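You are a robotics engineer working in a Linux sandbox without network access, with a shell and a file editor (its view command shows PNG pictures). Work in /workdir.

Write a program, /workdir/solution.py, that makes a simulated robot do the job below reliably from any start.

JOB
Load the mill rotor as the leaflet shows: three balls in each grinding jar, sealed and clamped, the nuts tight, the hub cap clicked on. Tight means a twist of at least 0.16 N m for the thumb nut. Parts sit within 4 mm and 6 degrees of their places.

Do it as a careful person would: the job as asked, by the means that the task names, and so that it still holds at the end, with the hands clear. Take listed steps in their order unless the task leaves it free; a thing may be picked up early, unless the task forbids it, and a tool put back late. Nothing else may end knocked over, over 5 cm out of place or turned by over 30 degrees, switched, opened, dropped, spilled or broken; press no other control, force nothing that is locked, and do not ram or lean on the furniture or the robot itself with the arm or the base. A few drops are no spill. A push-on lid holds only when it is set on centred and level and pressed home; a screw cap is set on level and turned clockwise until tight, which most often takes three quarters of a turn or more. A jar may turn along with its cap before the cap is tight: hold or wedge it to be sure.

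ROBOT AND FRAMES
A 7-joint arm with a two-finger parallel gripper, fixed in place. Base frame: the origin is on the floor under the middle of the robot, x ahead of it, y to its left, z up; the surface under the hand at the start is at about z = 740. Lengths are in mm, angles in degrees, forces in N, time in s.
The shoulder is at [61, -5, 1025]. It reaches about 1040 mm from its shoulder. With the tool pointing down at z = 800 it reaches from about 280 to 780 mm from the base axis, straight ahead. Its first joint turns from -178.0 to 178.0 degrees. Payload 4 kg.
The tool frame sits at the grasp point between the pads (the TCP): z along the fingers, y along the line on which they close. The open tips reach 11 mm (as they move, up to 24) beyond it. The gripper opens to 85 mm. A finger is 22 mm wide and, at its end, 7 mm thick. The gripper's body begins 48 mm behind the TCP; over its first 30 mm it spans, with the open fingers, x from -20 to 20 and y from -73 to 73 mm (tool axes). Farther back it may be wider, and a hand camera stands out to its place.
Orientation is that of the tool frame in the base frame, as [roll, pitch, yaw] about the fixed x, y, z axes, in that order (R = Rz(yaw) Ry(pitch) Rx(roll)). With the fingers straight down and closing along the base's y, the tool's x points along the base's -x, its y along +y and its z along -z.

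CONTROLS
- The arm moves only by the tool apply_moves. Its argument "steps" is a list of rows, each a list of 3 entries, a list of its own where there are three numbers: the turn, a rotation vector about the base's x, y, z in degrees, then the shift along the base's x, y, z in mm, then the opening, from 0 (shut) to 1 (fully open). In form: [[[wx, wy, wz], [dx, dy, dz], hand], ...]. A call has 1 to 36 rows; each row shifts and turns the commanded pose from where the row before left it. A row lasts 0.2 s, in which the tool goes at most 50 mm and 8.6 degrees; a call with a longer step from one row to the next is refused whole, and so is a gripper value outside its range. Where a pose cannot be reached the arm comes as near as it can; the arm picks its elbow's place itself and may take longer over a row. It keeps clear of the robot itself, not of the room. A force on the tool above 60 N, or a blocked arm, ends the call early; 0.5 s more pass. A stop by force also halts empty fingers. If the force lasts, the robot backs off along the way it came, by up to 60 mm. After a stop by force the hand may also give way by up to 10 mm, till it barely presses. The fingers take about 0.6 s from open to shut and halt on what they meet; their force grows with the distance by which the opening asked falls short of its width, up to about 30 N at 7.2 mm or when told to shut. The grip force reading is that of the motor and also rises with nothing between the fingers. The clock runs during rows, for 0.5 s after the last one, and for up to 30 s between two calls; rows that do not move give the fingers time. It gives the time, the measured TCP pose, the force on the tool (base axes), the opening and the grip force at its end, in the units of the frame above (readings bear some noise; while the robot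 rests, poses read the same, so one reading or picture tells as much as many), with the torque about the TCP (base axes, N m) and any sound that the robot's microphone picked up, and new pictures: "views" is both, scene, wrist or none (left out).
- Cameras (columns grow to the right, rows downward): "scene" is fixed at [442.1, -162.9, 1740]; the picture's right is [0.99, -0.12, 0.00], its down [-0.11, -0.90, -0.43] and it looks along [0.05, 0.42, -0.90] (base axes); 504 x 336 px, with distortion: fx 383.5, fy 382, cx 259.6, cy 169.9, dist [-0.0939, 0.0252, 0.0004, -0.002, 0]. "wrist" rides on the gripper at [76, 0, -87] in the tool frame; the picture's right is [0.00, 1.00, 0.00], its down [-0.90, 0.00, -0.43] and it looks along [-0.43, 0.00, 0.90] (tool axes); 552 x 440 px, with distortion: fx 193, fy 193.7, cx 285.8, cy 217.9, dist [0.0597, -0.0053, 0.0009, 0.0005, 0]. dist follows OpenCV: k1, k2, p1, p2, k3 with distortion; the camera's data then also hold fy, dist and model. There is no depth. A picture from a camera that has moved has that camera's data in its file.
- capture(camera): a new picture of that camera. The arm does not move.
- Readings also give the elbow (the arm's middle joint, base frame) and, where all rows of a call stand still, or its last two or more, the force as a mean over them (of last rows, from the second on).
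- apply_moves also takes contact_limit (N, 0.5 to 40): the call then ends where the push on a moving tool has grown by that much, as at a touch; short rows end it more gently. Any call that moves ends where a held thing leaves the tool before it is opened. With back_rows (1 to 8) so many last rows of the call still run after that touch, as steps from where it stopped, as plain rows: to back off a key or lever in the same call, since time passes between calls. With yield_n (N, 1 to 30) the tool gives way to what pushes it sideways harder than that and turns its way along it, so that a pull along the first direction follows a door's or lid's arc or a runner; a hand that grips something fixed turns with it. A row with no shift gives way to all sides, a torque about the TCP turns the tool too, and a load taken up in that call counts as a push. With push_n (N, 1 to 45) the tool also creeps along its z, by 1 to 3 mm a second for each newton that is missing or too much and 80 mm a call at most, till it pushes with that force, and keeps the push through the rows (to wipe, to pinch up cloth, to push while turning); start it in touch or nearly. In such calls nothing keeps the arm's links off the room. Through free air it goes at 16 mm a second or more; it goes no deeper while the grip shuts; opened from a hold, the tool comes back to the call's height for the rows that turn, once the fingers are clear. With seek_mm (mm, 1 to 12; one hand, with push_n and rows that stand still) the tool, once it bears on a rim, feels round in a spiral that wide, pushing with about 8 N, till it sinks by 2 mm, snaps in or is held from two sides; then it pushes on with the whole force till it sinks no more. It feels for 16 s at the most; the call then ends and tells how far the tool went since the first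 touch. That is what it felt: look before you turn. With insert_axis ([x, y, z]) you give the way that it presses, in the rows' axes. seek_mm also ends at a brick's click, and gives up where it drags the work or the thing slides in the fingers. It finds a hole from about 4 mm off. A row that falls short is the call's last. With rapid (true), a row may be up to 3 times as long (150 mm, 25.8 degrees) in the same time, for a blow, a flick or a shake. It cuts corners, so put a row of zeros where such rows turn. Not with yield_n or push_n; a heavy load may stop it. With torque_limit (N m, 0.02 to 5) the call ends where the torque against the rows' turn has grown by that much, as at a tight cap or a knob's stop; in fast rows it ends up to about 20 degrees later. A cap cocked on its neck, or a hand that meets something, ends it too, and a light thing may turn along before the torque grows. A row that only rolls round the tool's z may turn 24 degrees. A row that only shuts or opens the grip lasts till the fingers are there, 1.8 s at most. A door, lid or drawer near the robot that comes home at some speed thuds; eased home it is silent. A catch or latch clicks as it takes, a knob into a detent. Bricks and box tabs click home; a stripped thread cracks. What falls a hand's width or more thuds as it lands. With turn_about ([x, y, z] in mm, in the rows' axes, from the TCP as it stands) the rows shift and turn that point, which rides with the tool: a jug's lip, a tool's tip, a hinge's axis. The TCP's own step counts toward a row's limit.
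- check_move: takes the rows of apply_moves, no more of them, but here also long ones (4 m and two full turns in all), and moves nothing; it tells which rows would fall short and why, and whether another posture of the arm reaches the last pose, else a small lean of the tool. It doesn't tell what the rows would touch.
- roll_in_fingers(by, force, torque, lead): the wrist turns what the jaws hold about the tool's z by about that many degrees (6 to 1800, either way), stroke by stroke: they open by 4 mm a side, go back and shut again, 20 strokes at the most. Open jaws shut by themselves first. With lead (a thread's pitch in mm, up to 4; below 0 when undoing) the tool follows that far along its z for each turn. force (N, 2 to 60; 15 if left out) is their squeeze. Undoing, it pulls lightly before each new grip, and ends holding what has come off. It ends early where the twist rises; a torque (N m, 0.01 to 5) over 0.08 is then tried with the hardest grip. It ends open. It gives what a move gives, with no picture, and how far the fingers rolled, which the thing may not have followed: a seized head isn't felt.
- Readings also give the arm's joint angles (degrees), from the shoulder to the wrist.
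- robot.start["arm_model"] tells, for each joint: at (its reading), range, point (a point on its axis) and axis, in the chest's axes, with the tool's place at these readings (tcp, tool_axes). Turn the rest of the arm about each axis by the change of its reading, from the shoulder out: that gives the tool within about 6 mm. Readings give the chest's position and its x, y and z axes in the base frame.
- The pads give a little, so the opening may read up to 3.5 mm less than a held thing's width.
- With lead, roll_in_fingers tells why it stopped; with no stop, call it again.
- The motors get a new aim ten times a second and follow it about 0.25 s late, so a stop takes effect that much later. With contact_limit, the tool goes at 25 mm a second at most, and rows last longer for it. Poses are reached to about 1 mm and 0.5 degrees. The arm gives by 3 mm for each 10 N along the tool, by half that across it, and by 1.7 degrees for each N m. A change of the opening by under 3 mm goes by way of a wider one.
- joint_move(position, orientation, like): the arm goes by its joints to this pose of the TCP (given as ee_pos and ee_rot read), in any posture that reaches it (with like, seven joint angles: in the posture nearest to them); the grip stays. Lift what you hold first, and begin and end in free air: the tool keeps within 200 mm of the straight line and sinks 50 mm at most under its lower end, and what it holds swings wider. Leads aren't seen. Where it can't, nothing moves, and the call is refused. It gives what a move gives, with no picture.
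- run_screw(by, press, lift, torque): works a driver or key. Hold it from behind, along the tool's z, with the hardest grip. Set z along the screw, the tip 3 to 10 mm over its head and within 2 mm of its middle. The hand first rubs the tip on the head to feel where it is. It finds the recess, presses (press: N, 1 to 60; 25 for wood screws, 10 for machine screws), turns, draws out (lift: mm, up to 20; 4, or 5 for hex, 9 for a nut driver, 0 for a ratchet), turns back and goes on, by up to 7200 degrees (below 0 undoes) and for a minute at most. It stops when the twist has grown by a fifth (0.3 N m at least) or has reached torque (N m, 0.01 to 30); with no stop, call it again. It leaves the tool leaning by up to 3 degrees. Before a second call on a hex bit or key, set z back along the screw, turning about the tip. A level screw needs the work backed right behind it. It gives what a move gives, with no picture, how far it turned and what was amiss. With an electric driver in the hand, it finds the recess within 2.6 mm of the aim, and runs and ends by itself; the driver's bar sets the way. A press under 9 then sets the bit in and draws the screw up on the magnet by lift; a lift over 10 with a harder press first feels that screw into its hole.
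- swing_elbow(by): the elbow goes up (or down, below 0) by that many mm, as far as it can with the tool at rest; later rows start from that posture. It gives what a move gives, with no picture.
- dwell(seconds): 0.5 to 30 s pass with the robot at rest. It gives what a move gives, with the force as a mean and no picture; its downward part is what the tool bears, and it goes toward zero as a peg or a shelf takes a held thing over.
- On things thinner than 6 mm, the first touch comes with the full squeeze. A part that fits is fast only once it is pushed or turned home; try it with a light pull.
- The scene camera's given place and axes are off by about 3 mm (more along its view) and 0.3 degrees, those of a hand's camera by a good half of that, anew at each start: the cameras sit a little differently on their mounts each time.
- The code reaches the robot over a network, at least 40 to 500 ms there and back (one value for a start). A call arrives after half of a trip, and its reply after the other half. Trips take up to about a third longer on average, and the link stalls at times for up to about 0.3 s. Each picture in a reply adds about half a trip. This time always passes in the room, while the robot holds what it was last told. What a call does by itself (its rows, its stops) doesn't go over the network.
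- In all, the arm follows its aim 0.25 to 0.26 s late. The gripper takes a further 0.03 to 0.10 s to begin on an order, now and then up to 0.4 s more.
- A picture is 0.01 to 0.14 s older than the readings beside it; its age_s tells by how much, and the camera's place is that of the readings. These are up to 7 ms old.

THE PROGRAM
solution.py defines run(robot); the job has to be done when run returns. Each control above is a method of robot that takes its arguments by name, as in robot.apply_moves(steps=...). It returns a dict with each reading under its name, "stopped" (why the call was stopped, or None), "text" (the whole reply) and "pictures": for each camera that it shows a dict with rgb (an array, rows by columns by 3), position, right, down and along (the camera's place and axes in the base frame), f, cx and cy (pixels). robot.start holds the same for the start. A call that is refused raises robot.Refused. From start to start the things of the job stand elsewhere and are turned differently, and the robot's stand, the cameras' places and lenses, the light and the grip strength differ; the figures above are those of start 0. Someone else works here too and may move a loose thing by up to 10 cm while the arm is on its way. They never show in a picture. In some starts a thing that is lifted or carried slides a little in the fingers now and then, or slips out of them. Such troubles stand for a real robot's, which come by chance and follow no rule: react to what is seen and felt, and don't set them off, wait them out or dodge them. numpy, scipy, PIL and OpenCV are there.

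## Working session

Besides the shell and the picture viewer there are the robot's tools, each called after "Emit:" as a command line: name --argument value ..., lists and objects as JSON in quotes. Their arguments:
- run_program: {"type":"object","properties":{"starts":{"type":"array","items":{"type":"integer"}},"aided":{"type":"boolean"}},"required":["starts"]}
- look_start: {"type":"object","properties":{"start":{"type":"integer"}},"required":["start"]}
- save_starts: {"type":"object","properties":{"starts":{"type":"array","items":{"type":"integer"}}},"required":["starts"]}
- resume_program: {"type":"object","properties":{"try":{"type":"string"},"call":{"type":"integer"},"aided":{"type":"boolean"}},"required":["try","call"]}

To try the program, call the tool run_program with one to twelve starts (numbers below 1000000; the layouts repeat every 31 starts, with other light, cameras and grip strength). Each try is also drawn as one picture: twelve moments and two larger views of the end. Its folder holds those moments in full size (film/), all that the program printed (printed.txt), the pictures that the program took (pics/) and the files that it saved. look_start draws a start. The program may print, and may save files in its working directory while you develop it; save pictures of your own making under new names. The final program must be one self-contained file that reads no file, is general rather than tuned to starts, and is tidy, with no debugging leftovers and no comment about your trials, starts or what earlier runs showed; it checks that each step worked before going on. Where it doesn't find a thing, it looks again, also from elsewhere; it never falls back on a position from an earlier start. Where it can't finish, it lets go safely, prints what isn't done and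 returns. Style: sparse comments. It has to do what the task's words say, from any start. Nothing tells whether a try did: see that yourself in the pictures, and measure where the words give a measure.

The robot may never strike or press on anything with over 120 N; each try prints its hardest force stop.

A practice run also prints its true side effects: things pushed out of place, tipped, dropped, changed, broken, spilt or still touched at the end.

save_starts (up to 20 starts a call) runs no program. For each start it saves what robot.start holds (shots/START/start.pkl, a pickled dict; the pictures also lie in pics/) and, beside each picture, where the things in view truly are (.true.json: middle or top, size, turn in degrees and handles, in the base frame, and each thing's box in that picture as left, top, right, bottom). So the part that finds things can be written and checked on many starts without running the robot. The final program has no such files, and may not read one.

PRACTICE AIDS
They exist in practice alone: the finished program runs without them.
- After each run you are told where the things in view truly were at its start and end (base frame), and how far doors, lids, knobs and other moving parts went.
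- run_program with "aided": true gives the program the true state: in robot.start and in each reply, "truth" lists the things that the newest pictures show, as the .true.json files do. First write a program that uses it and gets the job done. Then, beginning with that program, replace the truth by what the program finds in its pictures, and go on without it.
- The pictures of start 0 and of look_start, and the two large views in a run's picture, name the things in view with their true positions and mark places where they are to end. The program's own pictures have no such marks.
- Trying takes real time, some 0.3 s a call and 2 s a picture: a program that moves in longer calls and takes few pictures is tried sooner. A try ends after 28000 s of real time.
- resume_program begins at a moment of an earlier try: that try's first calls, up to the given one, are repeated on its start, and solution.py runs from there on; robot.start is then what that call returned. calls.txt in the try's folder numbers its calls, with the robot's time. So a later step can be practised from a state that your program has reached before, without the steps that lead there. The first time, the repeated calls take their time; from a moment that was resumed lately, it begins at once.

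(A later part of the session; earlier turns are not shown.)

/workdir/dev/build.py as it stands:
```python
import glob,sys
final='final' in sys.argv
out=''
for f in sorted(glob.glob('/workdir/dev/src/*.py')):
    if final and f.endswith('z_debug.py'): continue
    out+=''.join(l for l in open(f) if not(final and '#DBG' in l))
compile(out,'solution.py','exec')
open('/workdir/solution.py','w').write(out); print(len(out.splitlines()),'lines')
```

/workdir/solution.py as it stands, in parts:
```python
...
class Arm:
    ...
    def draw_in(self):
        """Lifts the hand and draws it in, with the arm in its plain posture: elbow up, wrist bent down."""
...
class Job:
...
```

```bash
cd /workdir/dev; cat src/f_job.py
```

```text
# ---------------------------------------------------------------- the job

SURVEY_SPOTS = ((-220, 10), (-220, -200), (0, -220), (230, -220), (240, 20), (0, -10))
LEAD, NUT_HOME, FREE_TURN, TIGHT = 1.28 / 360, 108., 1850, .25

# The held part's foot and edges in the hand's frame, and the tilt at which it was taken.
Hold = namedtuple('Hold', 'offset shell tilt')


def upright_in_hand(tilt):
    return Pose(UP, 0, tilt).axes.T @ rot(UP * 90)


class Job:
    def __init__(self, robot):
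        self.robot, self.arm = robot, Arm(robot)
        self.todo, self.done, self.doubts = list(SEATS), [], []
        self.rotor = self.bench = self.first_bench = self.plan = self.held = None
        self.stud, self.turned = None, 0.
        self.bosses, self.bumps, self.doubted, self.setbacks = [], [], [], Counter()

    # ------------------------------------------------------------ looking around

    def look_from(self, tcp, turn=0., tilt=0.):
        try:
            self.arm.follow([Pose(tcp, azimuth(tcp) + turn, tilt).within_reach()], views='wrist')
        except Short:
            self.arm.follow([], views='wrist')
        dump(self, 'survey', self.arm.view())  #DBG
        return self.arm.view()

    def find_rotor(self):
        """Spots the rotor from afar, with the arm moved aside if it hides it."""
        self.arm.draw_in()
        for side in (None, 40, -40, 0):
            views = [] if side is None else [self.look_from(SHOULDER + 380 * way(side) + 60 * UP, tilt=24)]
            centre = spot_rotor([View(self.robot.capture(camera='scene')['pictures']['scene']).balance()])
            if centre is None and views:
                centre = spot_rotor(views)
            if centre is not None:
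                return centre
        raise Lost('the rotor is not to be seen')

    def calibrate(self, views, centre):
        """Fits the rotor's place and the camera's mount together to all the views."""
        def outline_of(outline):
            def at(x, view):
                view.set_mount(x[3:])
                return placed(outline, at_height(x, 0), rot(UP * x[2]))
            return at

        mount = self.arm.mount
        play = [.3] * 3 + [.03] * 3 if self.done else [4] * 3 + [.3] * 3
        centre = centre + best_shift(views, placed(ROTOR_RIM, centre), level_shifts(32, 1.6))
        x, _ = fit_edges(views, outline_of(ROTOR_RIM), [*centre[:2], 0, *mount], [5, 5, .01, *play], (6, 4, 3, 2))
        x[2] = rotor_yaw(views, at_height(x, 0))
        if self.rotor:
            turned = wrap(x[2] - self.rotor.yaw, 180)
            x[2] = self.rotor.yaw + turned * (abs(turned) > 8 or apart(x, self.rotor.centre) > 3)
        x, share = fit_edges(views, outline_of(ROTOR_OUTLINE), [*x[:6], *mount[3:]], [5, 5, 3, *play],
                             (1.5, 1.5, 1.3, 1, 1))
        log('calibrate', x, round(share, 2))  #DBG
        if share < .25:
            raise Lost('the rotor cannot be measured')
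        for view in views:
            view.set_mount(x[3:])
        return Rotor(at_height(x, 0), x[2]), x[3:]

    def survey(self):
        """Measures the rotor and finds the loose parts."""
        arm = self.arm
        centre = self.find_rotor()
        near = centre - way(azimuth(centre)) * max(30, apart(centre, SHOULDER) - 640)
        arm.opening = FULL_GAP
        arm.follow([Pose(at_height(near, 310), azimuth(near), 0).within_reach()])
        views = [self.look_from(at_height(near, 220), tilt=8)]
        centre = spot_rotor([views[0].balance()])
        if centre is None:
            raise Lost('the rotor is not where it seemed to be')
        views += [self.look_from(at_height(near, 175), turn) for turn in (80, -80)]
        arm.table = table_colour(views, centre)
        views = [view.balance(arm.table) for view in views]
        centre = self.calibrate(views, centre)[0].centre
        leaflet = find_leaflet(views, centre)
        if leaflet is None:
            raise Lost('the leaflet is not to be seen')
        arm.follow([arm.aim.at_level(TABLE + 200).within_reach()])
        for right, ahead in SURVEY_SPOTS:
            spot = centre + right * way(leaflet[0] - 90) + ahead * way(leaflet[0])
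            tilt = np.clip((apart(spot, SHOULDER) - 300) / 12, 0, 24)
            views.append(self.look_from(at_height(spot - (76 - 1.8 * tilt) * way(azimuth(spot)), 200), tilt=tilt))
        self.rotor, mount = self.calibrate(views, centre)
        if not self.done:
            arm.mount = mount
        wanted = {kind.name: sum(seat.kind is kind for seat in self.todo) for kind in KINDS}
        self.bench = Bench(views, self.rotor, leaflet, wanted, self.doubted, self.first_bench)
        self.first_bench = self.first_bench or self.bench
        self.bosses += [p.foot for p in self.bench.parts if p.kind is RING and p.foot[2] > TABLE + TRAY_TOP]
        log('leaflet', leaflet, *[f'\n  {k} ' + ' '.join(f'{p.score:.2f}{p.foot.round()}{round(p.lean) or ""}' for p in v[:wanted[k] + 1]) for k, v in self.bench.dbg.items()])  #DBG
        dump(self, 'bench', None)  #DBG

    def obstacles(self, without=None):
        """All that stands on the table, less the parts that are centred on a given one."""
        grid, heights = self.bench.grid, self.bench.heights.copy()
        parts = self.bench.parts + [self.rotor.part_in(seat) for seat in self.done if seat.kind is not BALL]
        columns = [(p, p.kind.radius, p.top - TABLE) for p in parts]
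        columns += [(Part(RING, foot), 20, HOLDER_TOP + 10) for foot in self.bosses]
        columns = [c for c in columns if not without or apart(c[0].foot, without.foot) > 5]
        columns += [(Part(NUT, point), 2, point[2] - TABLE) for point in self.bumps]
        columns += [(Part(NUT, self.rotor.point(at, 0)), radius, top) for at, radius, top in ROTOR_COLUMNS]
        for shape, radius, top in columns:
            window = grid.window(shape.foot, 110)
            heights[window] = np.maximum(heights[window], top * (shape.distance(grid.xy[window]) < radius + .5))
        return Obstacles(grid, heights)

    def travel(self, pose, rise, views='none'):
        """Goes over everything to a pose at least so high above the given one."""
        if self.held is None and self.arm.twisted():
            self.arm.draw_in()
        obstacles, body = self.obstacles(), hand_points(max(self.arm.gap, self.arm.opening))
        if self.held:
            body = np.vstack([body, self.held.shell])
        goal = obstacles.above(pose, body, rise)
        self.arm.follow(obstacles.route(self.arm.aim, goal, body), 40 if self.held else 48, views=views)

    # ------------------------------------------------------------ taking a part

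    def choose(self, seat):
        """A plan for the part that is best to take, and whether it has to be put down on the way."""
        goal, heading = self.rotor.part_in(seat), self.arm.aim.heading
        beside, options = self.obstacles(goal), []
        for part in (p for p in self.bench.parts if p.kind is seat.kind and not p.lean):
            around, doubt = self.obstacles(part), 40 * max(.45 - part.score, 0)
            plan = plan_move(part, around, goal, beside, heading)
            options.append((plan.cost + doubt, plan, False))
            for spot in self.free_spots(part, around) if plan.cost > 12 else ():
                fetch = plan_move(part, around, spot, around, heading, rough=True)
                options.append((fetch.cost + plan_move(spot, around, goal, beside, heading).cost + doubt, fetch, True))
        if not options:
            raise Lost(f'no loose {seat.kind.name} is to be seen')
        cost, plan, staged = min(options, key=lambda option: option[0])
        if cost == math.inf:
            raise Lost(f'there is no way to take the {seat.kind.name}')
        return plan, staged

    def free_spots(self, part, obstacles):
        """Places on the bare table, well within reach, where a part can be put down."""
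        grid = self.bench.grid
        room = ndimage.distance_transform_edt(self.bench.table & (obstacles.maps[0] == 0)) * grid.cell
        score = np.minimum(room, 75) - .1 * abs(np.linalg.norm(grid.xy - SHOULDER[:2], axis=-1) - 520)
        spots = [at_height(grid.xy[i], 0) for i in grid.peaks(score.astype(np.float32), 0, 30, 4)]
        spots = [Part(part.kind, spot, azimuth(spot) + turn) for spot in spots
                 for turn in (range(90, 270, 30) if part.kind is BAR else (0,))]
        fits = [(grid.read(room, spot.shell()).min(), i) for i, spot in enumerate(spots)]
        return [spots[i] for gap, i in sorted(fits, reverse=True)[:3] if gap > 6]

    def sight(self, plan):
        """Measures an upright part again from above; gives the pose to take it in."""
        part, view, grid = plan.part, self.arm.view(), Grid(plan.part.foot, 90, 1.5)
        dump(self, 'hover', view, part=part)  #DBG
        near = np.linalg.norm(grid.xy - part.foot[:2], axis=-1) < 12
        found = find_parts([view], grid, part.kind, part.foot[2] - TABLE, near, 9.6)
        log('hover', part.kind.name, part.foot, [((p.foot - part.foot)[:2], round(float(p.score), 2)) for p in found[:1]])  #DBG
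        if not found or found[0].score < .3:
            self.doubted.append(part)
            raise Lost(f'the {part.kind.name} is not where it was seen')
        turned = wrap(found[0].yaw - part.yaw, 180)
        part.foot, part.yaw = found[0].foot, part.yaw + turned
        return plan.grasp.pose(part.foot, plan.pick.heading + turned)

    def pick(self, plan):
        arm, part, grasp = self.arm, plan.part, plan.grasp
        depth = part.top - part.ground[2] - grasp.low
        arm.opening = grasp.width + grasp.spare
        self.travel(plan.pick, depth + 35, 'none' if part.lean else 'wrist')
        pose = plan.pick if part.lean else self.sight(plan)
        arm.follow([pose.at_level(arm.aim.tcp[2]).within_reach(), pose.shifted(UP * (depth + 12))])
        arm.home_in((4, 4), 1.2)
        if arm.lower(pose.tcp[2], 6, 5) and arm.tcp[2] > pose.tcp[2] + 2:
            self.bumps += [arm.tcp + arm.axes @ [0, side * (arm.gap / 2 + 4), tip_depth(arm.gap)] for side in (-1, 1)]
            raise Lost(f'the fingers do not get round the {part.kind.name}')
        arm.set_opening(0)
        log('grip', arm.gap, grasp.width)  #DBG
        if not -4.5 < arm.gap - grasp.width < 2.5:
            raise Lost(f'the fingers did not close on the {part.kind.name}')
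        part.foot = part.foot + grasp.along * (way(pose.heading - grasp.skew) - way(pose.heading))
        part.yaw += grasp.skew
        part.foot -= arm.axes[:, 1] * ((part.middle - arm.tcp) @ arm.axes[:, 1])
        self.plan = plan
        self.held = Hold((part.foot - arm.tcp) @ arm.axes, (part.shell() - arm.tcp) @ arm.axes, arm.measured().tilt)
        self.bench.parts.remove(part)
        arm.follow([arm.aim.shifted(UP * 14)], 7)
        self.check_gap()

    def check_gap(self):
        if self.arm.gap < self.plan.grasp.width - 4.5:
            raise Lost(f'the {self.plan.part.kind.name} has slipped')

    def check_hold(self, view):
        """Makes sure that the part sits in the fingers as it was taken."""
        kind, (offset, _, tilt) = self.plan.part.kind, self.held
        self.check_gap()
        if kind is not BALL:
            def outline_of(x, _):
                return placed(kind.outline, view.tcp + view.tool @ (offset + [*x[:2], 0]), view.tool @ upright_in_hand(x[2]))

            shift = best_shift([view], outline_of([0, 0, tilt], None), np.outer(np.arange(-12, 12.1, .5), view.tool[:, 0]))
            x, share = fit_edges([view], outline_of, [shift @ view.tool[:, 0], 0, tilt], [2, .3, 3], (2, 1.5, 1, 1))
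            log('held', kind.name, offset, round(tilt, 1), x - [0, 0, tilt], round(share, 2), *truth_in_hand(self, kind))  #DBG
            complaint = f'the {kind.name} has shifted in the fingers'
            leeway = self.setbacks[complaint]
            if max(abs(x[0]), abs(x[2] - tilt) / 2) > 2 + leeway or share < .25 - .1 * leeway:
                raise Trouble(complaint)
        view.hide(view.tcp + self.held.shell @ view.tool.T)

    def pose_for(self, foot, heading):
        """The pose at which the held part stands upright on a point."""
        pose = Pose(foot, heading, self.held.tilt)
        return pose.shifted(-pose.axes @ self.held.offset)

    def let_go(self):
        self.arm.set_opening(self.plan.grasp.width + self.plan.grasp.spare)
        self.held = None

    def put_down(self, spot, pose):
        """Sets the held part on the table and keeps track of it."""
        arm, tumbled = self.arm, self.plan.part.lean
        pose = pose if tumbled else self.pose_for(spot.foot, pose.heading)
        self.travel(pose, 25)
        self.check_gap()
        arm.follow([pose.shifted(UP * 20)], 20)
        arm.lower(pose.tcp[2] - (1.5 if tumbled else 6), 4, 2)
        self.let_go()
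        spot.score = self.plan.part.score
        self.bench.parts.append(spot)
        arm.follow([arm.aim.shifted(UP * (spot.top - spot.ground[2] + 15)).within_reach()], 20)

    # ------------------------------------------------------------ a part that has fallen over

    def inspect(self, part):
        """Looks closely, from three sides, at how a part lies."""
        arm, views = self.arm, []
        arm.opening = FULL_GAP
        over = part.ground + UP * (max(2 * part.kind.radius, part.kind.height) + 32)
        for turn in np.array([1, 0, -1]) * math.copysign(100, arm.aim.heading - azimuth(over)):
            self.travel(Pose(over - 15 * way(azimuth(over) + turn), azimuth(over) + turn, 0), 0, 'wrist')
            views.append(arm.view())
            dump(self, 'close', views[-1], part=part)  #DBG
        found = find_anyhow(views, part.kind, part.ground, 14)
        if found.score < .36:
            self.doubted.append(part)
            raise Lost(f'the fallen {part.kind.name} is not where it was seen')
        self.bench.parts[self.bench.parts.index(part)] = found
        return found

    def stand_up(self, part):
        for _ in range(5):
            part = self.inspect(part)
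            if not part.lean:
                return
            around = self.obstacles(part)
            plan = plan_righting(part, around, self.free_spots(part, around), self.arm.aim.heading)
            if plan.cost == math.inf:
                raise Lost(f'there is no way to take the fallen {part.kind.name}')
            log('RIGHT', part.kind.name, part.middle, round(part.lean), round(part.yaw), round(plan.cost, 1), np.array(plan.grasp), round(plan.pick.heading), '->', plan.put.tcp, round(plan.put.heading), plan.put.tilt, plan.goal.lean)  #DBG
            self.pick(plan)
            self.put_down(plan.goal, plan.put)
            part = plan.goal
        raise Lost(f'the fallen {part.kind.name} does not stand up')

    # ------------------------------------------------------------ fitting a part

    def aim_at(self, seat, heading):
        """Looks at the seat and at the held part; gives the pose in which the part is home."""
        pose = self.pose_for(self.rotor.part_in(seat).foot, heading)
        back = 0 if seat.kind is BAR else 22 + 1.2 * seat.kind.radius
        self.travel(pose.shifted(-back * way(heading)), seat.lead + 28, 'wrist')
        view, old = self.arm.view(), self.rotor
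        dump(self, 'over', view, seat=seat)  #DBG
        self.check_hold(view)
        x, share = fit_edges([view], lambda x, _: placed(ROTOR_OUTLINE, at_height(x, 0), rot(UP * x[2])),
                             [*old.centre[:2], old.yaw], [2, 2, 1], (4, 2, 1.5, 1, 1))
        log('rotor', x - [*old.centre[:2], old.yaw], round(share, 2))  #DBG
        if share < .22:
            raise Lost('the rotor is not where it was seen')
        if apart(x, old.centre) > 1 or abs(x[2] - old.yaw) > .8:
            self.rotor = Rotor(at_height(x, 0), x[2])
        foot = self.rotor.part_in(seat).foot
        if seat.guide is not None:
            x, share = fit_edges([view], lambda x, _: placed(seat.guide, at_height(x, 0)), foot[:2], [1, 1], (2, 1.5, 1, 1))
            log('guide', x - foot[:2], round(share, 2))  #DBG
            if share > .5:
                foot[:2] = x
        if seat.kind is BAR:
            heading += wrap(self.rotor.yaw + 90 - heading, 180)
        return self.pose_for(foot, heading)

    def approach(self, seat, home):
        """Brings the held part just over its guide."""
        arm, start = self.arm, home.shifted(UP * (seat.lead + 13))
        arm.follow([home.at_level(arm.aim.tcp[2]).within_reach(), start.shifted(UP * 10), start], 30)
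        arm.home_in((3, 3, 3), 2 if seat.kind is BALL else .45)
        self.check_gap()

    def insert(self, seat, heading):
        arm = self.arm
        for _ in range(2):
            home = self.aim_at(seat, heading)
            self.approach(seat, home)
            if seat.kind is BALL:
                arm.follow([home], 6)
                return self.check_gap()
            arm.sounds.clear()
            arm.lower(home.tcp[2] - 4 - seat.push / 1.5, seat.push)
            log('insert', seat.kind.name, arm.tcp - home.tcp, arm.force, arm.sounds)  #DBG
            deep = home.tcp[2] + (5 if seat.kind in (JAR, BAR) else 3)
            if arm.tcp[2] > deep:
                arm.follow([], still=2, push_n=max(seat.push, 8), seek_mm=2.5, insert_axis=[0, 0, -1])
                arm.aim = arm.measured()
                log('seek', arm.tcp - home.tcp, arm.reply['stopped'])  #DBG
            if arm.tcp[2] < deep:
                if seat.kind is CAP and 'snap' not in arm.sounds:
                    arm.lower(home.tcp[2] - 22, 25)
                if seat.kind is not CAP or 'snap' in arm.sounds:
                    return self.check_gap()
            arm.follow([arm.aim.at_level(home.tcp[2] + seat.lead + 10)], 6)
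        raise Trouble(f'the {seat.kind.name} does not go into its place')

    def sits(self, seat):
        """Draws the hand back and looks whether the part sits in its place."""
        arm, part = self.arm, self.rotor.part_in(seat)
        if seat.kind is NUT:
            part.foot[2] = TABLE + NUT_HOME
        clear = arm.aim.shifted(UP * (seat.kind.height + 25 - self.plan.grasp.low)).within_reach()
        arm.follow([clear], 20, views='none' if seat.kind is BALL else 'wrist')
        if seat.kind is BALL:
            return True
        dump(self, 'done', arm.view(), seat=seat)  #DBG
        foot = part.foot.copy()
        share = fit_upright(part, [arm.view()], 2.4, (1.5, 1.5, 1))
        log('verify', seat.kind.name, part.foot - foot, round(part.yaw - self.rotor.yaw, 1), round(share, 2))  #DBG
        leeway = self.setbacks[f'the {seat.kind.name} sits badly']
        return share > .48 - .07 * leeway and np.linalg.norm(part.foot - foot) < 4.5

    def take_back(self, pose, hold):
        """Takes hold again of a part that sits badly and lifts it off."""
        arm = self.arm
        arm.follow([pose.at_level(arm.aim.tcp[2]).within_reach()])
        arm.lower(pose.tcp[2], 6, 4)
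        arm.set_opening(0)
        self.held = hold
        self.check_gap()

    def count_balls(self, seat):
        arm, jar = self.arm, Part(JAR, self.rotor.point(seat.spot, 24))
        arm.opening, count = 50, 0
        for turn in (0, 50, -50):
            pose = Pose(at_height(jar.foot, 150), azimuth(jar.foot) + turn, 16)
            self.travel(pose.shifted(-(pose.axes @ arm.mount[:3]) * [1, 1, 0]), 0, 'wrist')
            dump(self, 'balls', arm.view(), seat=seat)  #DBG
            count = max(count, balls_in(arm.view(), jar))
            if count == 3:
                break
        return count

    # ------------------------------------------------------------ the nuts

    def turn_nut(self, pose_at, heading, swing=None, **options):
        """Turns the hand about the nut's axis to a heading."""
        start = self.arm.aim
        swing = swing or (23.7 if self.plan.grasp.tilt == 0 else 8.4)
        count = max(math.ceil(abs(heading - start.heading) / swing - 1e-6), 1)
        poses = [pose_at(h) for h in np.linspace(start.heading, heading, count + 1)[1:]]
        return self.arm.follow(poses, swing=swing + .01, **options)

    def start_nut(self, seat):
        """Sets the nut on its stud and turns it until it holds against a pull."""
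        arm = self.arm
        last, first = turning_range(self.plan.grasp, self.rotor.part_in(seat).foot)
        last = max(last, first - 190)
        for shift in [0 * UP] * 2 + [1.1 * way(angle) for angle in range(0, 360, 90)]:
            home = self.aim_at(seat, first).shifted(shift)
            self.approach(seat, home)
            touched = arm.lower(home.tcp[2] - 6, seat.push, 1.2)
            log('nut touch', touched, arm.tcp - home.tcp)  #DBG
            if touched:
                foot = arm.aim.tcp + arm.aim.axes @ self.held.offset
                self.stud, self.turned = foot, first - last
                if arm.tcp[2] > home.tcp[2] + 5:
                    raise Trouble('something is on the stud already')
                self.turn_nut(lambda h: self.pose_for(foot - UP * (1.2 + LEAD * (first - h)), h), last, 8.4)
                turned = arm.aim
                arm.follow([turned.shifted(UP * 6)], 3, still=3)
                log('tug', arm.force)  #DBG
                if arm.force[2] < -2.2:
                    arm.follow([turned.shifted(UP * 1.2)], 4)
                    self.held = None
                    return
            arm.follow([arm.aim.at_level(home.tcp[2] + 12)], 6)
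        self.stud = None
        raise Trouble('the thumb nut does not take its thread')

    def tighten(self, seat):
        """Runs the nut down stroke by stroke, and pulls it up until the twist is there."""
        arm, grasp = self.arm, self.plan.grasp
        last, first = turning_range(grasp, self.rotor.part_in(seat).foot)

        def pose_at(heading, lead=LEAD):
            return grasp.pose(at_height(self.stud, NUT_HOME + 1 - lead * (first - heading)), heading)

        if np.linalg.norm(arm.tcp - pose_at(arm.aim.heading).tcp) > 14:
            self.stud = self.rotor.part_in(seat).foot
            arm.opening = grasp.width + 14
            self.travel(pose_at(first), 35)
            arm.follow([pose_at(first).at_level(arm.aim.tcp[2]).within_reach()])
        else:
            arm.set_opening(grasp.width + 8)
        arm.lower(pose_at(arm.aim.heading, 0).tcp[2], 6, 4)
        arm.follow([pose_at(arm.aim.heading, 0)])
        snug = False
        while self.turned < 2.2 * FREE_TURN:
            free = FREE_TURN - self.turned
            arm.set_opening(grasp.width + 8)
            self.turn_nut(lambda h: pose_at(h, 0), first, still=1)
            arm.set_opening(grasp.width - 4.5 if free > 0 else 0)
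            if arm.gap < max(arm.opening + 1, 20):
                self.stud = None
                raise Lost('the thumb nut is not on its stud')
            if free > 0:
                self.turn_nut(pose_at, max(last, first - free - 10))
            elif not snug:
                snug = self.turn_nut(pose_at, last, 8.4, torque_limit=.13)
            log('stroke', round(self.turned + first - arm.aim.heading), snug, arm.tcp - arm.aim.tcp, arm.force, arm.torque)  #DBG
            while snug and arm.aim.heading > last + 6:
                self.turn_nut(pose_at, arm.aim.heading - 6, still=3)
                twist = (arm.torque + np.cross(arm.tcp - self.stud, arm.force) / 1000)[2]
                log('twist', round(twist, 2), round(self.turned + first - arm.aim.heading))  #DBG
                if twist > TIGHT:
                    self.stud = None
                    return
            self.turned += first - arm.aim.heading
        raise Trouble('the thumb nut does not get tight')

    # ------------------------------------------------------------ the whole

    def fit(self, seat):
        if self.stud is None:
            loose = [part for part in self.bench.parts if part.kind is seat.kind]
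            if loose and all(part.lean for part in loose):
                self.stand_up(loose[0])
            plan, staged = self.choose(seat)
            log('PLAN', seat.kind.name, seat.spot, round(plan.cost, 1), staged, tuple(plan.grasp), round(plan.pick.heading), round(plan.put.heading))  #DBG
            self.pick(plan)
            if staged:
                return self.put_down(plan.goal, plan.put)
            if seat.kind is NUT:
                self.start_nut(seat)
            else:
                self.insert(seat, plan.put.heading)
        if seat.kind is NUT:
            self.tighten(seat)
        pose, hold = self.arm.aim, self.held
        self.let_go()
        if not self.sits(seat):
            if seat.kind is not NUT:
                self.take_back(pose, hold)
                raise Trouble(f'the {seat.kind.name} sits badly')
            self.doubts.append('a thumb nut is tight but may not be all the way down')
        self.done.append(self.todo.pop(0))
        self.setbacks, self.bumps = Counter(), []
        if seat.kind is BALL and self.todo[0][:2] != seat[:2] and self.count_balls(seat) < 3:
            self.make_up_balls()

    def make_up_balls(self):
        """A jar seems short of a ball: it gets another if one too many lies about."""
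        self.todo.insert(0, self.done.pop())
        self.survey()
        loose = sum(part.kind is BALL and part.score > .35 for part in self.bench.parts)
        if loose < sum(seat.kind is BALL for seat in self.todo):
            self.done.append(self.todo.pop(0))
            self.doubts.append('a jar may hold fewer than three balls')

    def back_off(self):
        """Puts back what the hand holds and lifts the hand clear; tells whether it put something back."""
        arm = self.arm
        arm.follow([], still=4)
        if self.held is None or arm.gap < 4:
            self.held = None
            arm.set_opening(max(arm.opening, arm.gap + 8))
            arm.follow([arm.aim.shifted(UP * 50).within_reach()], 15)
            return False
        arm.follow([arm.aim.shifted(UP * 25).within_reach()], 8)
        spot, pose = self.plan.part, self.plan.pick
        if spot.kind is RING:
            spot = (self.free_spots(spot, self.obstacles()) + [spot])[0]
            pose = pose._replace(heading=azimuth(spot.foot))
        self.put_down(spot, pose)
        return True

    def work(self):
        known, stuck = False, False
        for _ in range(80):
            try:
                if stuck:
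                    known &= self.back_off()
                    stuck = False
                if not self.todo or sum(self.setbacks.values()) > 7:
                    arm = self.arm
                    arm.follow([arm.aim.at_level(max(arm.tcp[2], TABLE + 230)).within_reach()])
                    return
                if not known:
                    self.survey()
                    known = True
                self.fit(self.todo[0])
            except Trouble as trouble:
                print('Trying again:', trouble)
                log('TROUBLE', trouble)  #DBG
                self.setbacks[str(trouble)] += 1
                known, stuck = known and not isinstance(trouble, Lost), True


def run(robot):
    job = Job(robot)
    job.work()
    for doubt in job.doubts:
        print('Not certain:', doubt)
    print('Not done: ' + ', '.join(seat.kind.name for seat in job.todo) if job.todo else 'The rotor is loaded.')
```

```bash
cd /workdir/dev; python3 build.py; cat >> ../solution.py <<'EOF'
def run(robot):
    robot.start['pictures'] = robot.capture(camera='wrist')['pictures']
    job = Job(robot)
    print(job.arm.reply['joint angles'], job.arm.tcp)
    job.arm.draw_in()
    print(job.arm.reply['joint angles'], job.arm.tcp)
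EOF
ls /workdir; ls /workdir/tries 2>/dev/null | tail -20; cat sm.sh st.py
```

```text
1639 lines
dev
pics
runs
shots
solution.py
start0
v
#!/bin/bash
# usage: sm.sh run pattern
sed 's/np.float64//g; s/np.float32//g; s/array//g; s/  */ /g' /workdir/runs/$1/log.txt | grep -E "$2" | cut -c1-${3:-150}
import glob,re,sys,numpy as np,collections
np.set_printoptions(precision=2,suppress=True,linewidth=200)
S=collections.defaultdict(list); V=collections.defaultdict(list); H=collections.defaultdict(list); HV=collections.defaultdict(list)
num=lambda s:[float(x) for x in re.findall(r'-?\d+\.?\d*(?:e-?\d+)?',s.replace('float64','').replace('float32',''))]
for f in sorted(sum([glob.glob(f'/workdir/runs/{p}*/log.txt') for p in sys.argv[1:]],[])):
    L=open(f).read().split('\n'); run=f.split('/')[-2]
    for i,l in enumerate(L):
        if m:=re.match(r'insert (.*?) \[(.*?)\]',l):
            S[m[1]].append(num(m[2]))
            for n in L[i+1:i+3]:
                if n.startswith('seek'): print(run,m[1],num(m[2]),n[:70])
        if m:=re.match(r'nut touch True \[(.*?)\]',l): S['nut'].append(num(m[1]))
        if m:=re.match(r'verify (.*?) (\[.*)',l): V[m[1]].append(num(m[2]))
        if m:=re.match(r'held (.*?) (\[.*?)(TRUE.*)?$',l): H[m[1]].append(num(m[2])[4:8])
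        if m:=re.match(r'hover (.*?) (\[.*)',l): HV[m[1]].append(num(m[2])[-1] if len(num(m[2]))>3 else 0)
for k,v in S.items():
    v=np.array(v); print('insert',k,len(v),'lat rms/max',np.sqrt((v[:,:2]**2).sum(1).mean()).round(2),np.hypot(*v[:,:2].T).max().round(2),'z',np.percentile(v[:,2],[0,10,50,90,100]))
for k,v in V.items():
    v=np.array(v); print('verify',k,len(v),'off',np.sort(np.linalg.norm(v[:,:3],axis=1))[-4:],'z',v[:,2].min(),v[:,2].max(),'share',np.sort(v[:,-1])[:5])
for k,v in H.items():
    v=np.array(v); print('held',k,len(v),'x',np.sort(abs(v[:,0]))[-3:],'tilt',np.sort(abs(v[:,2]))[-3:],'share',np.sort(v[:,-1])[:4])
for k,v in HV.items(): print('hover',k,np.sort(v)[:6])
```

Emit:
resume_program --try "022_start1" --call 45 --aided true

```text
start 1: the program ran to its end; ended at 153 s after 3 calls; force stops 0; side effects: none; picture: runs/024_start1/film.png
truly, at the start (base frame, mm): mill rotor middle [695.0, 294.0, 798.0], turned -43.0 degrees; grinding jar middle [583.0, 480.0, 767.0], turned -45.0 degrees; grinding ball middle [574.0, 105.0, 748.0], turned 163.0 degrees; grinding ball middle [395.0, 251.0, 748.0], turned 132.0 degrees; grinding ball middle [344.0, 292.0, 748.0], turned -14.0 degrees; seal ring middle [377.0, 368.0, 758.0], turned 41.0 degrees; grinding jar lid middle [541.0, 407.0, 751.0], turned 34.0 degrees; clamp bar middle [840.0, 235.0, 746.0], turned -44.0 degrees; grinding jar middle [553.0, 564.0, 767.0], turned 141.0 degrees; grinding ball middle [559.0, 339.0, 748.0], turned -52.0 degrees; grinding ball middle [458.0, 239.0, 748.0], turned -116.0 degrees; grinding ball middle [630.0, 136.0, 748.0], turned 92.0 degrees; seal ring middle [431.0, 306.0, 758.0], turned 41.0 degrees; grinding jar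 lid middle [445.0, 441.0, 751.0], turned 54.0 degrees; clamp bar middle [879.0, 191.0, 746.0], turned -28.0 degrees; hub cap middle [788.0, 84.0, 749.0], turned -106.0 degrees
truly, at the end (base frame, mm): mill rotor middle [695.0, 294.0, 798.0], turned -43.0 degrees; grinding jar middle [697.0, 453.0, 767.0], turned 38.0 degrees; grinding ball middle [574.0, 105.0, 748.0], turned 163.0 degrees; grinding ball middle [395.0, 251.0, 748.0], turned 132.0 degrees; grinding ball middle [344.0, 292.0, 748.0], turned -14.0 degrees; seal ring middle [377.0, 368.0, 758.0], turned 41.0 degrees; grinding jar lid middle [541.0, 407.0, 751.0], turned 34.0 degrees; clamp bar middle [840.0, 235.0, 746.0], turned -44.0 degrees; grinding jar middle [553.0, 564.0, 767.0], turned 141.0 degrees; grinding ball middle [559.0, 339.0, 748.0], turned -52.0 degrees; grinding ball middle [458.0, 239.0, 748.0], turned -116.0 degrees; grinding ball middle [630.0, 136.0, 748.0], turned 92.0 degrees; seal ring middle [431.0, 306.0, 758.0], turned 41.0 degrees; grinding jar lid middle [445.0, 441.0, 751.0], turned 54.0 degrees; clamp bar middle [879.0, 191.0, 746.0], turned -28.0 degrees; hub cap middle [789.0, 83.0, 749.0], turned -106.0 degrees
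[48.4, 78.7, 78.5, 72.6, 112.8, -48.7, -14.5] [778.9  89.1 801.2]
[5.1, 12.0, -2.0, 84.9, 0.2, 83.1, -0.3] [ 456.6   48.5 1088.9]
```

```bash
cd /workdir/dev; cat ../runs/024_start1/log.txt ../runs/024_start1/calls.log; python3 build.py; cat drop.py >> ../solution.py
```

```text
1 135.8 15  [ 458.    50.  1090.9] [179.7, 0.5, 146.8] F [-0.3, -0.2, -0.4] [0.01, -0.01, -0.02] g 36.3 0.1 j [62, 36, 98, 86, 144, -97, -1]  
2 153.0 0 joint [ 456.6   48.5 1088.9] [-179.8, 0.0, 6.8] F [-0.1, 0.4, 0.5] [0.0, -0.02, -0.04] g 36.3 0.0 j [5, 12, -2, 85, 0, 83, 0]  
1639 lines
cat: ../runs/024_start1/log.txt: No such file or directory
```

Emit:
run_program --starts '[1,2,3,5,6,7]' --aided true

```text
start 1: the program ran to its end; ended at 258 s after 77 calls; force stops 0; side effects: none; picture: runs/025_start1/film.png
truly, at the start (base frame, mm): mill rotor middle [695.0, 294.0, 798.0], turned -43.0 degrees; grinding jar middle [583.0, 480.0, 767.0], turned -45.0 degrees; grinding ball middle [574.0, 105.0, 748.0], turned 163.0 degrees; grinding ball middle [395.0, 251.0, 748.0], turned 132.0 degrees; grinding ball middle [344.0, 292.0, 748.0], turned -14.0 degrees; seal ring middle [377.0, 368.0, 758.0], turned 41.0 degrees; grinding jar lid middle [541.0, 407.0, 751.0], turned 34.0 degrees; clamp bar middle [840.0, 235.0, 746.0], turned -44.0 degrees; grinding jar middle [553.0, 564.0, 767.0], turned 141.0 degrees; grinding ball middle [559.0, 339.0, 748.0], turned -52.0 degrees; grinding ball middle [458.0, 239.0, 748.0], turned -116.0 degrees; grinding ball middle [630.0, 136.0, 748.0], turned 92.0 degrees; seal ring middle [431.0, 306.0, 758.0], turned 41.0 degrees; grinding jar lid middle [445.0, 441.0, 751.0], turned 54.0 degrees; clamp bar middle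 [879.0, 191.0, 746.0], turned -28.0 degrees; hub cap middle [788.0, 84.0, 749.0], turned -106.0 degrees
truly, at the end (base frame, mm): mill rotor middle [695.0, 294.0, 798.0], turned -43.0 degrees; grinding jar middle [612.0, 70.0, 767.0], turned 124.0 degrees; grinding ball middle [574.0, 105.0, 748.0], turned 163.0 degrees; grinding ball middle [395.0, 251.0, 748.0], turned 132.0 degrees; grinding ball middle [344.0, 292.0, 748.0], turned -14.0 degrees; seal ring middle [377.0, 368.0, 758.0], turned 41.0 degrees; grinding jar lid middle [541.0, 407.0, 751.0], turned 34.0 degrees; clamp bar middle [840.0, 235.0, 746.0], turned -44.0 degrees; grinding jar middle [553.0, 564.0, 767.0], turned 141.0 degrees; grinding ball middle [559.0, 339.0, 748.0], turned -52.0 degrees; grinding ball middle [458.0, 239.0, 748.0], turned -116.0 degrees; grinding ball middle [630.0, 136.0, 748.0], turned 92.0 degrees; seal ring middle [431.0, 306.0, 758.0], turned 41.0 degrees; grinding jar lid middle [445.0, 441.0, 751.0], turned 54.0 degrees; clamp bar middle [879.0, 191.0, 746.0], turned -28.0 degrees; hub cap middle [687.0, 18.0, 749.0], turned -171.0 degrees

start 2: the program ran to its end; ended at 318 s after 99 calls; force stops 0; side effects: none; picture: runs/025_start2/film.png
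truly, at the start (base frame, mm): mill rotor middle [664.0, 195.0, 798.0], turned -42.0 degrees; grinding jar middle [590.0, 332.0, 767.0], turned -134.0 degrees; grinding ball middle [572.0, -6.0, 756.0], turned -111.0 degrees; grinding ball middle [685.0, -62.0, 748.0], turned 16.0 degrees; grinding ball middle [671.0, -115.0, 748.0], turned 17.0 degrees; seal ring middle [364.0, 227.0, 758.0], turned 59.0 degrees; grinding jar lid middle [520.0, 277.0, 751.0], turned -46.0 degrees; clamp bar middle [733.0, 48.0, 746.0], turned -65.0 degrees; grinding jar middle [542.0, 384.0, 767.0], turned -44.0 degrees; grinding ball middle [295.0, 195.0, 748.0], turned 61.0 degrees; grinding ball middle [472.0, 382.0, 748.0], turned -139.0 degrees; grinding ball middle [805.0, 125.0, 748.0], turned 103.0 degrees; seal ring middle [435.0, 185.0, 758.0], turned 59.0 degrees; grinding jar lid middle [441.0, 320.0, 751.0], turned 37.0 degrees; clamp bar middle [839.0, 24.0, 746.0], turned 126.0 degrees; hub cap middle [452.0, 46.0, 749.0], turned -129.0 degrees
truly, at the end (base frame, mm): mill rotor middle [664.0, 195.0, 798.0], turned -42.0 degrees; grinding jar middle [590.0, 332.0, 767.0], turned -134.0 degrees; grinding ball middle [572.0, -6.0, 756.0], turned -111.0 degrees; grinding ball middle [685.0, -62.0, 748.0], turned 16.0 degrees; grinding ball middle [671.0, -115.0, 748.0], turned 17.0 degrees; seal ring middle [364.0, 227.0, 758.0], turned 59.0 degrees; grinding jar lid middle [520.0, 277.0, 751.0], turned -46.0 degrees; clamp bar middle [733.0, 48.0, 746.0], turned -65.0 degrees; grinding jar middle [463.0, 329.0, 767.0], turned 128.0 degrees; grinding ball middle [295.0, 195.0, 748.0], turned 61.0 degrees; grinding ball middle [472.0, 382.0, 748.0], turned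 -139.0 degrees; grinding ball middle [805.0, 125.0, 748.0], turned 103.0 degrees; seal ring middle [435.0, 185.0, 758.0], turned 59.0 degrees; grinding jar lid middle [618.0, -72.0, 766.0], turned 162.0 degrees; clamp bar middle [839.0, 24.0, 746.0], turned 126.0 degrees; hub cap middle [518.0, 176.0, 749.0], turned 33.0 degrees

start 3: the program ran to its end; ended at 376 s after 126 calls; force stops 0; side effects: none; picture: runs/025_start3/film.png
truly, at the start (base frame, mm): mill rotor middle [522.0, 312.0, 798.0], turned -45.0 degrees; grinding jar middle [475.0, 498.0, 767.0], turned -65.0 degrees; grinding ball middle [562.0, 146.0, 748.0], turned -160.0 degrees; grinding ball middle [528.0, -48.0, 748.0], turned -143.0 degrees; grinding ball middle [501.0, 153.0, 748.0], turned 49.0 degrees; seal ring middle [249.0, 361.0, 758.0], turned 43.0 degrees; grinding jar lid middle [390.0, 416.0, 751.0], turned 65.0 degrees; clamp bar middle [675.0, 227.0, 746.0], turned -14.0 degrees; grinding jar middle [423.0, 587.0, 767.0], turned 51.0 degrees; grinding ball middle [256.0, 260.0, 748.0], turned 96.0 degrees; grinding ball middle [184.0, 333.0, 748.0], turned 1.0 degrees; grinding ball middle [212.0, 300.0, 748.0], turned 15.0 degrees; seal ring middle [305.0, 301.0, 758.0], turned 43.0 degrees; grinding jar lid middle [319.0, 461.0, 751.0], turned -121.0 degrees; clamp bar middle [722.0, 156.0, 746.0], turned -46.0 degrees; hub cap middle [602.0, 111.0, 749.0], turned 6.0 degrees
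truly, at the end (base frame, mm): mill rotor middle [522.0, 312.0, 798.0], turned -45.0 degrees; grinding jar middle [617.0, 98.0, 767.0], turned 86.0 degrees; grinding ball middle [562.0, 146.0, 748.0], turned -160.0 degrees; grinding ball middle [528.0, -48.0, 748.0], turned -143.0 degrees; grinding ball middle [501.0, 153.0, 748.0], turned 49.0 degrees; seal ring middle [249.0, 361.0, 758.0], turned 43.0 degrees; grinding jar lid middle [390.0, 416.0, 751.0], turned 65.0 degrees; clamp bar middle [675.0, 227.0, 746.0], turned -14.0 degrees; grinding jar middle [423.0, 587.0, 767.0], turned 51.0 degrees; grinding ball middle [256.0, 260.0, 748.0], turned 96.0 degrees; grinding ball middle [184.0, 333.0, 748.0], turned 1.0 degrees; grinding ball middle [212.0, 300.0, 748.0], turned 15.0 degrees; seal ring middle [305.0, 301.0, 758.0], turned 43.0 degrees; grinding jar lid middle [466.0, 475.0, 751.0], turned 47.0 degrees; clamp bar middle [722.0, 156.0, 746.0], turned -46.0 degrees; hub cap middle [304.0, 451.0, 749.0], turned 22.0 degrees

start 5: the program ran to its end; ended at 463 s after 150 calls; force stops 0; side effects: none; picture: runs/025_start5/film.png
truly, at the start (base frame, mm): mill rotor middle [592.0, -178.0, 798.0], turned -134.0 degrees; grinding jar middle [559.0, 123.0, 767.0], turned 41.0 degrees; grinding ball middle [381.0, -203.0, 748.0], turned -125.0 degrees; grinding ball middle [432.0, -222.0, 748.0], turned 15.0 degrees; grinding ball middle [516.0, 58.0, 748.0], turned 168.0 degrees; seal ring middle [660.0, 116.0, 758.0], turned -45.0 degrees; grinding jar lid middle [689.0, -30.0, 751.0], turned -39.0 degrees; clamp bar middle [498.0, -277.0, 746.0], turned -143.0 degrees; grinding jar middle [728.0, 39.0, 767.0],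 turned -48.0 degrees; grinding ball middle [641.0, 12.0, 748.0], turned 46.0 degrees; grinding ball middle [546.0, -21.0, 748.0], turned -86.0 degrees; grinding ball middle [496.0, -92.0, 756.0], turned -72.0 degrees; seal ring middle [602.0, 58.0, 758.0], turned -45.0 degrees; grinding jar lid middle [775.0, -63.0, 751.0], turned -14.0 degrees; clamp bar middle [434.0, -329.0, 746.0], turned -139.0 degrees; hub cap middle [356.0, -175.0, 749.0], turned -134.0 degrees
truly, at the end (base frame, mm): mill rotor middle [592.0, -178.0, 798.0], turned -134.0 degrees; grinding jar middle [559.0, 123.0, 767.0], turned 41.0 degrees; grinding ball middle [381.0, -203.0, 748.0], turned -125.0 degrees; grinding ball middle [432.0, -222.0, 748.0], turned 15.0 degrees; grinding ball middle [516.0, 58.0, 748.0], turned 168.0 degrees; seal ring middle [660.0, 116.0, 758.0], turned -45.0 degrees; grinding jar lid middle [689.0, -29.0, 751.0], turned -39.0 degrees; clamp bar middle [498.0, -277.0, 746.0], turned -143.0 degrees; grinding jar middle [728.0, 39.0, 767.0], turned -48.0 degrees; grinding ball middle [641.0, 12.0, 748.0], turned 46.0 degrees; grinding ball middle [546.0, -21.0, 748.0], turned -86.0 degrees; grinding ball middle [496.0, -92.0, 756.0], turned -72.0 degrees; seal ring middle [602.0, 58.0, 758.0], turned -45.0 degrees; grinding jar lid middle [741.0, -106.0, 751.0], turned 131.0 degrees; clamp bar middle [434.0, -329.0, 746.0], turned -139.0 degrees; hub cap middle [356.0, -175.0, 749.0], turned -134.0 degrees

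start 6: the program ran to its end; ended at 219 s after 64 calls; force stops 0; side effects: none; picture: runs/025_start6/film.png
truly, at the start (base frame, mm): mill rotor middle [616.0, 217.0, 798.0], turned -42.0 degrees; grinding jar middle [535.0, 349.0, 767.0], turned 36.0 degrees; grinding ball middle [580.0, 39.0, 748.0], turned 47.0 degrees; grinding ball middle [544.0, -23.0, 748.0], turned -31.0 degrees; grinding ball middle [342.0, 315.0, 748.0], turned 87.0 degrees; seal ring middle [299.0, 249.0, 758.0], turned 47.0 degrees; grinding jar lid middle [480.0, 291.0, 751.0], turned 45.0 degrees; clamp bar middle [730.0, 90.0, 746.0], turned 98.0 degrees; grinding jar middle [443.0, 389.0, 767.0], turned 92.0 degrees; grinding ball middle [598.0, 382.0, 748.0], turned -142.0 degrees; grinding ball middle [640.0, -112.0, 748.0], turned -66.0 degrees; grinding ball middle [422.0, 226.0, 748.0], turned -91.0 degrees; seal ring middle [359.0, 193.0, 758.0], turned 47.0 degrees; grinding jar lid middle [568.0, 552.0, 751.0], turned 73.0 degrees; clamp bar middle [828.0, 142.0, 746.0], turned 60.0 degrees; hub cap middle [443.0, 172.0, 749.0], turned -8.0 degrees
truly, at the end (base frame, mm): mill rotor middle [616.0, 217.0, 798.0], turned -42.0 degrees; grinding jar middle [535.0, 349.0, 767.0], turned 36.0 degrees; grinding ball middle [580.0, 39.0, 748.0], turned 47.0 degrees; grinding ball middle [544.0, -23.0, 748.0], turned -31.0 degrees; grinding ball middle [342.0, 315.0, 748.0], turned 87.0 degrees; seal ring middle [299.0, 249.0, 758.0], turned 47.0 degrees; grinding jar lid middle [480.0, 291.0, 751.0], turned 45.0 degrees; clamp bar middle [730.0, 90.0, 746.0], turned 98.0 degrees; grinding jar middle [413.0, 337.0, 767.0], turned 93.0 degrees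; grinding ball middle [598.0, 382.0, 748.0], turned -142.0 degrees; grinding ball middle [640.0, -112.0, 748.0], turned -66.0 degrees; grinding ball middle [422.0, 226.0, 748.0], turned -91.0 degrees; seal ring middle [359.0, 193.0, 758.0], turned 47.0 degrees; grinding jar lid middle [568.0, 552.0, 751.0], turned 73.0 degrees; clamp bar middle [828.0, 142.0, 746.0], turned 60.0 degrees; hub cap middle [762.0, 20.0, 749.0], turned 172.0 degrees

start 7: the program ran to its end; ended at 471 s after 132 calls; force stops 0; side effects: none; picture: runs/025_start7/film.png
truly, at the start (base frame, mm): mill rotor middle [653.0, 249.0, 798.0], turned -45.0 degrees; grinding jar middle [548.0, 396.0, 767.0], turned 39.0 degrees; grinding ball middle [365.0, 245.0, 748.0], turned 52.0 degrees; grinding ball middle [731.0, -18.0, 748.0], turned -120.0 degrees; grinding ball middle [710.0, 38.0, 748.0], turned 78.0 degrees; seal ring middle [384.0, 318.0, 758.0], turned 49.0 degrees; grinding jar lid middle [512.0, 313.0, 751.0], turned 47.0 degrees; clamp bar middle [810.0, 156.0, 746.0], turned -9.0 degrees; grinding jar middle [569.0, 477.0, 767.0], turned 44.0 degrees; grinding ball middle [326.0, 272.0, 748.0], turned 52.0 degrees; grinding ball middle [441.0, 150.0, 748.0], turned 101.0 degrees; seal ring middle [446.0, 264.0, 758.0], turned 49.0 degrees; grinding jar lid middle [435.0, 415.0, 751.0], turned -125.0 degrees; clamp bar middle [869.0, 97.0, 746.0], turned -52.0 degrees; hub cap middle [414.0, 189.0, 749.0], turned 51.0 degrees; thumb nut middle [690.0, -47.0, 748.0], turned 8.0 degrees
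truly, at the end (base frame, mm): mill rotor middle [653.0, 249.0, 798.0], turned -45.0 degrees; grinding jar middle [548.0, 396.0, 767.0], turned 39.0 degrees; grinding ball middle [365.0, 245.0, 748.0], turned 52.0 degrees; grinding ball middle [731.0, -18.0, 748.0], turned -120.0 degrees; grinding ball middle [710.0, 38.0, 748.0], turned 78.0 degrees; seal ring middle [384.0, 318.0, 758.0], turned 49.0 degrees; grinding jar lid middle [512.0, 313.0, 751.0], turned 47.0 degrees; clamp bar middle [810.0, 156.0, 746.0], turned -9.0 degrees; grinding jar middle [622.0, 436.0, 767.0], turned -134.0 degrees; grinding ball middle [326.0, 272.0, 748.0], turned 52.0 degrees; grinding ball middle [479.0, 364.0, 748.0], turned -39.0 degrees; grinding ball middle [441.0, 150.0, 748.0], turned 101.0 degrees; seal ring middle [446.0, 264.0, 758.0], turned 49.0 degrees; grinding jar lid middle [679.0, 98.0, 751.0], turned -167.0 degrees; clamp bar middle [869.0, 97.0, 746.0], turned -52.0 degrees; hub cap middle [545.0, 486.0, 749.0], turned 178.0 degrees
```

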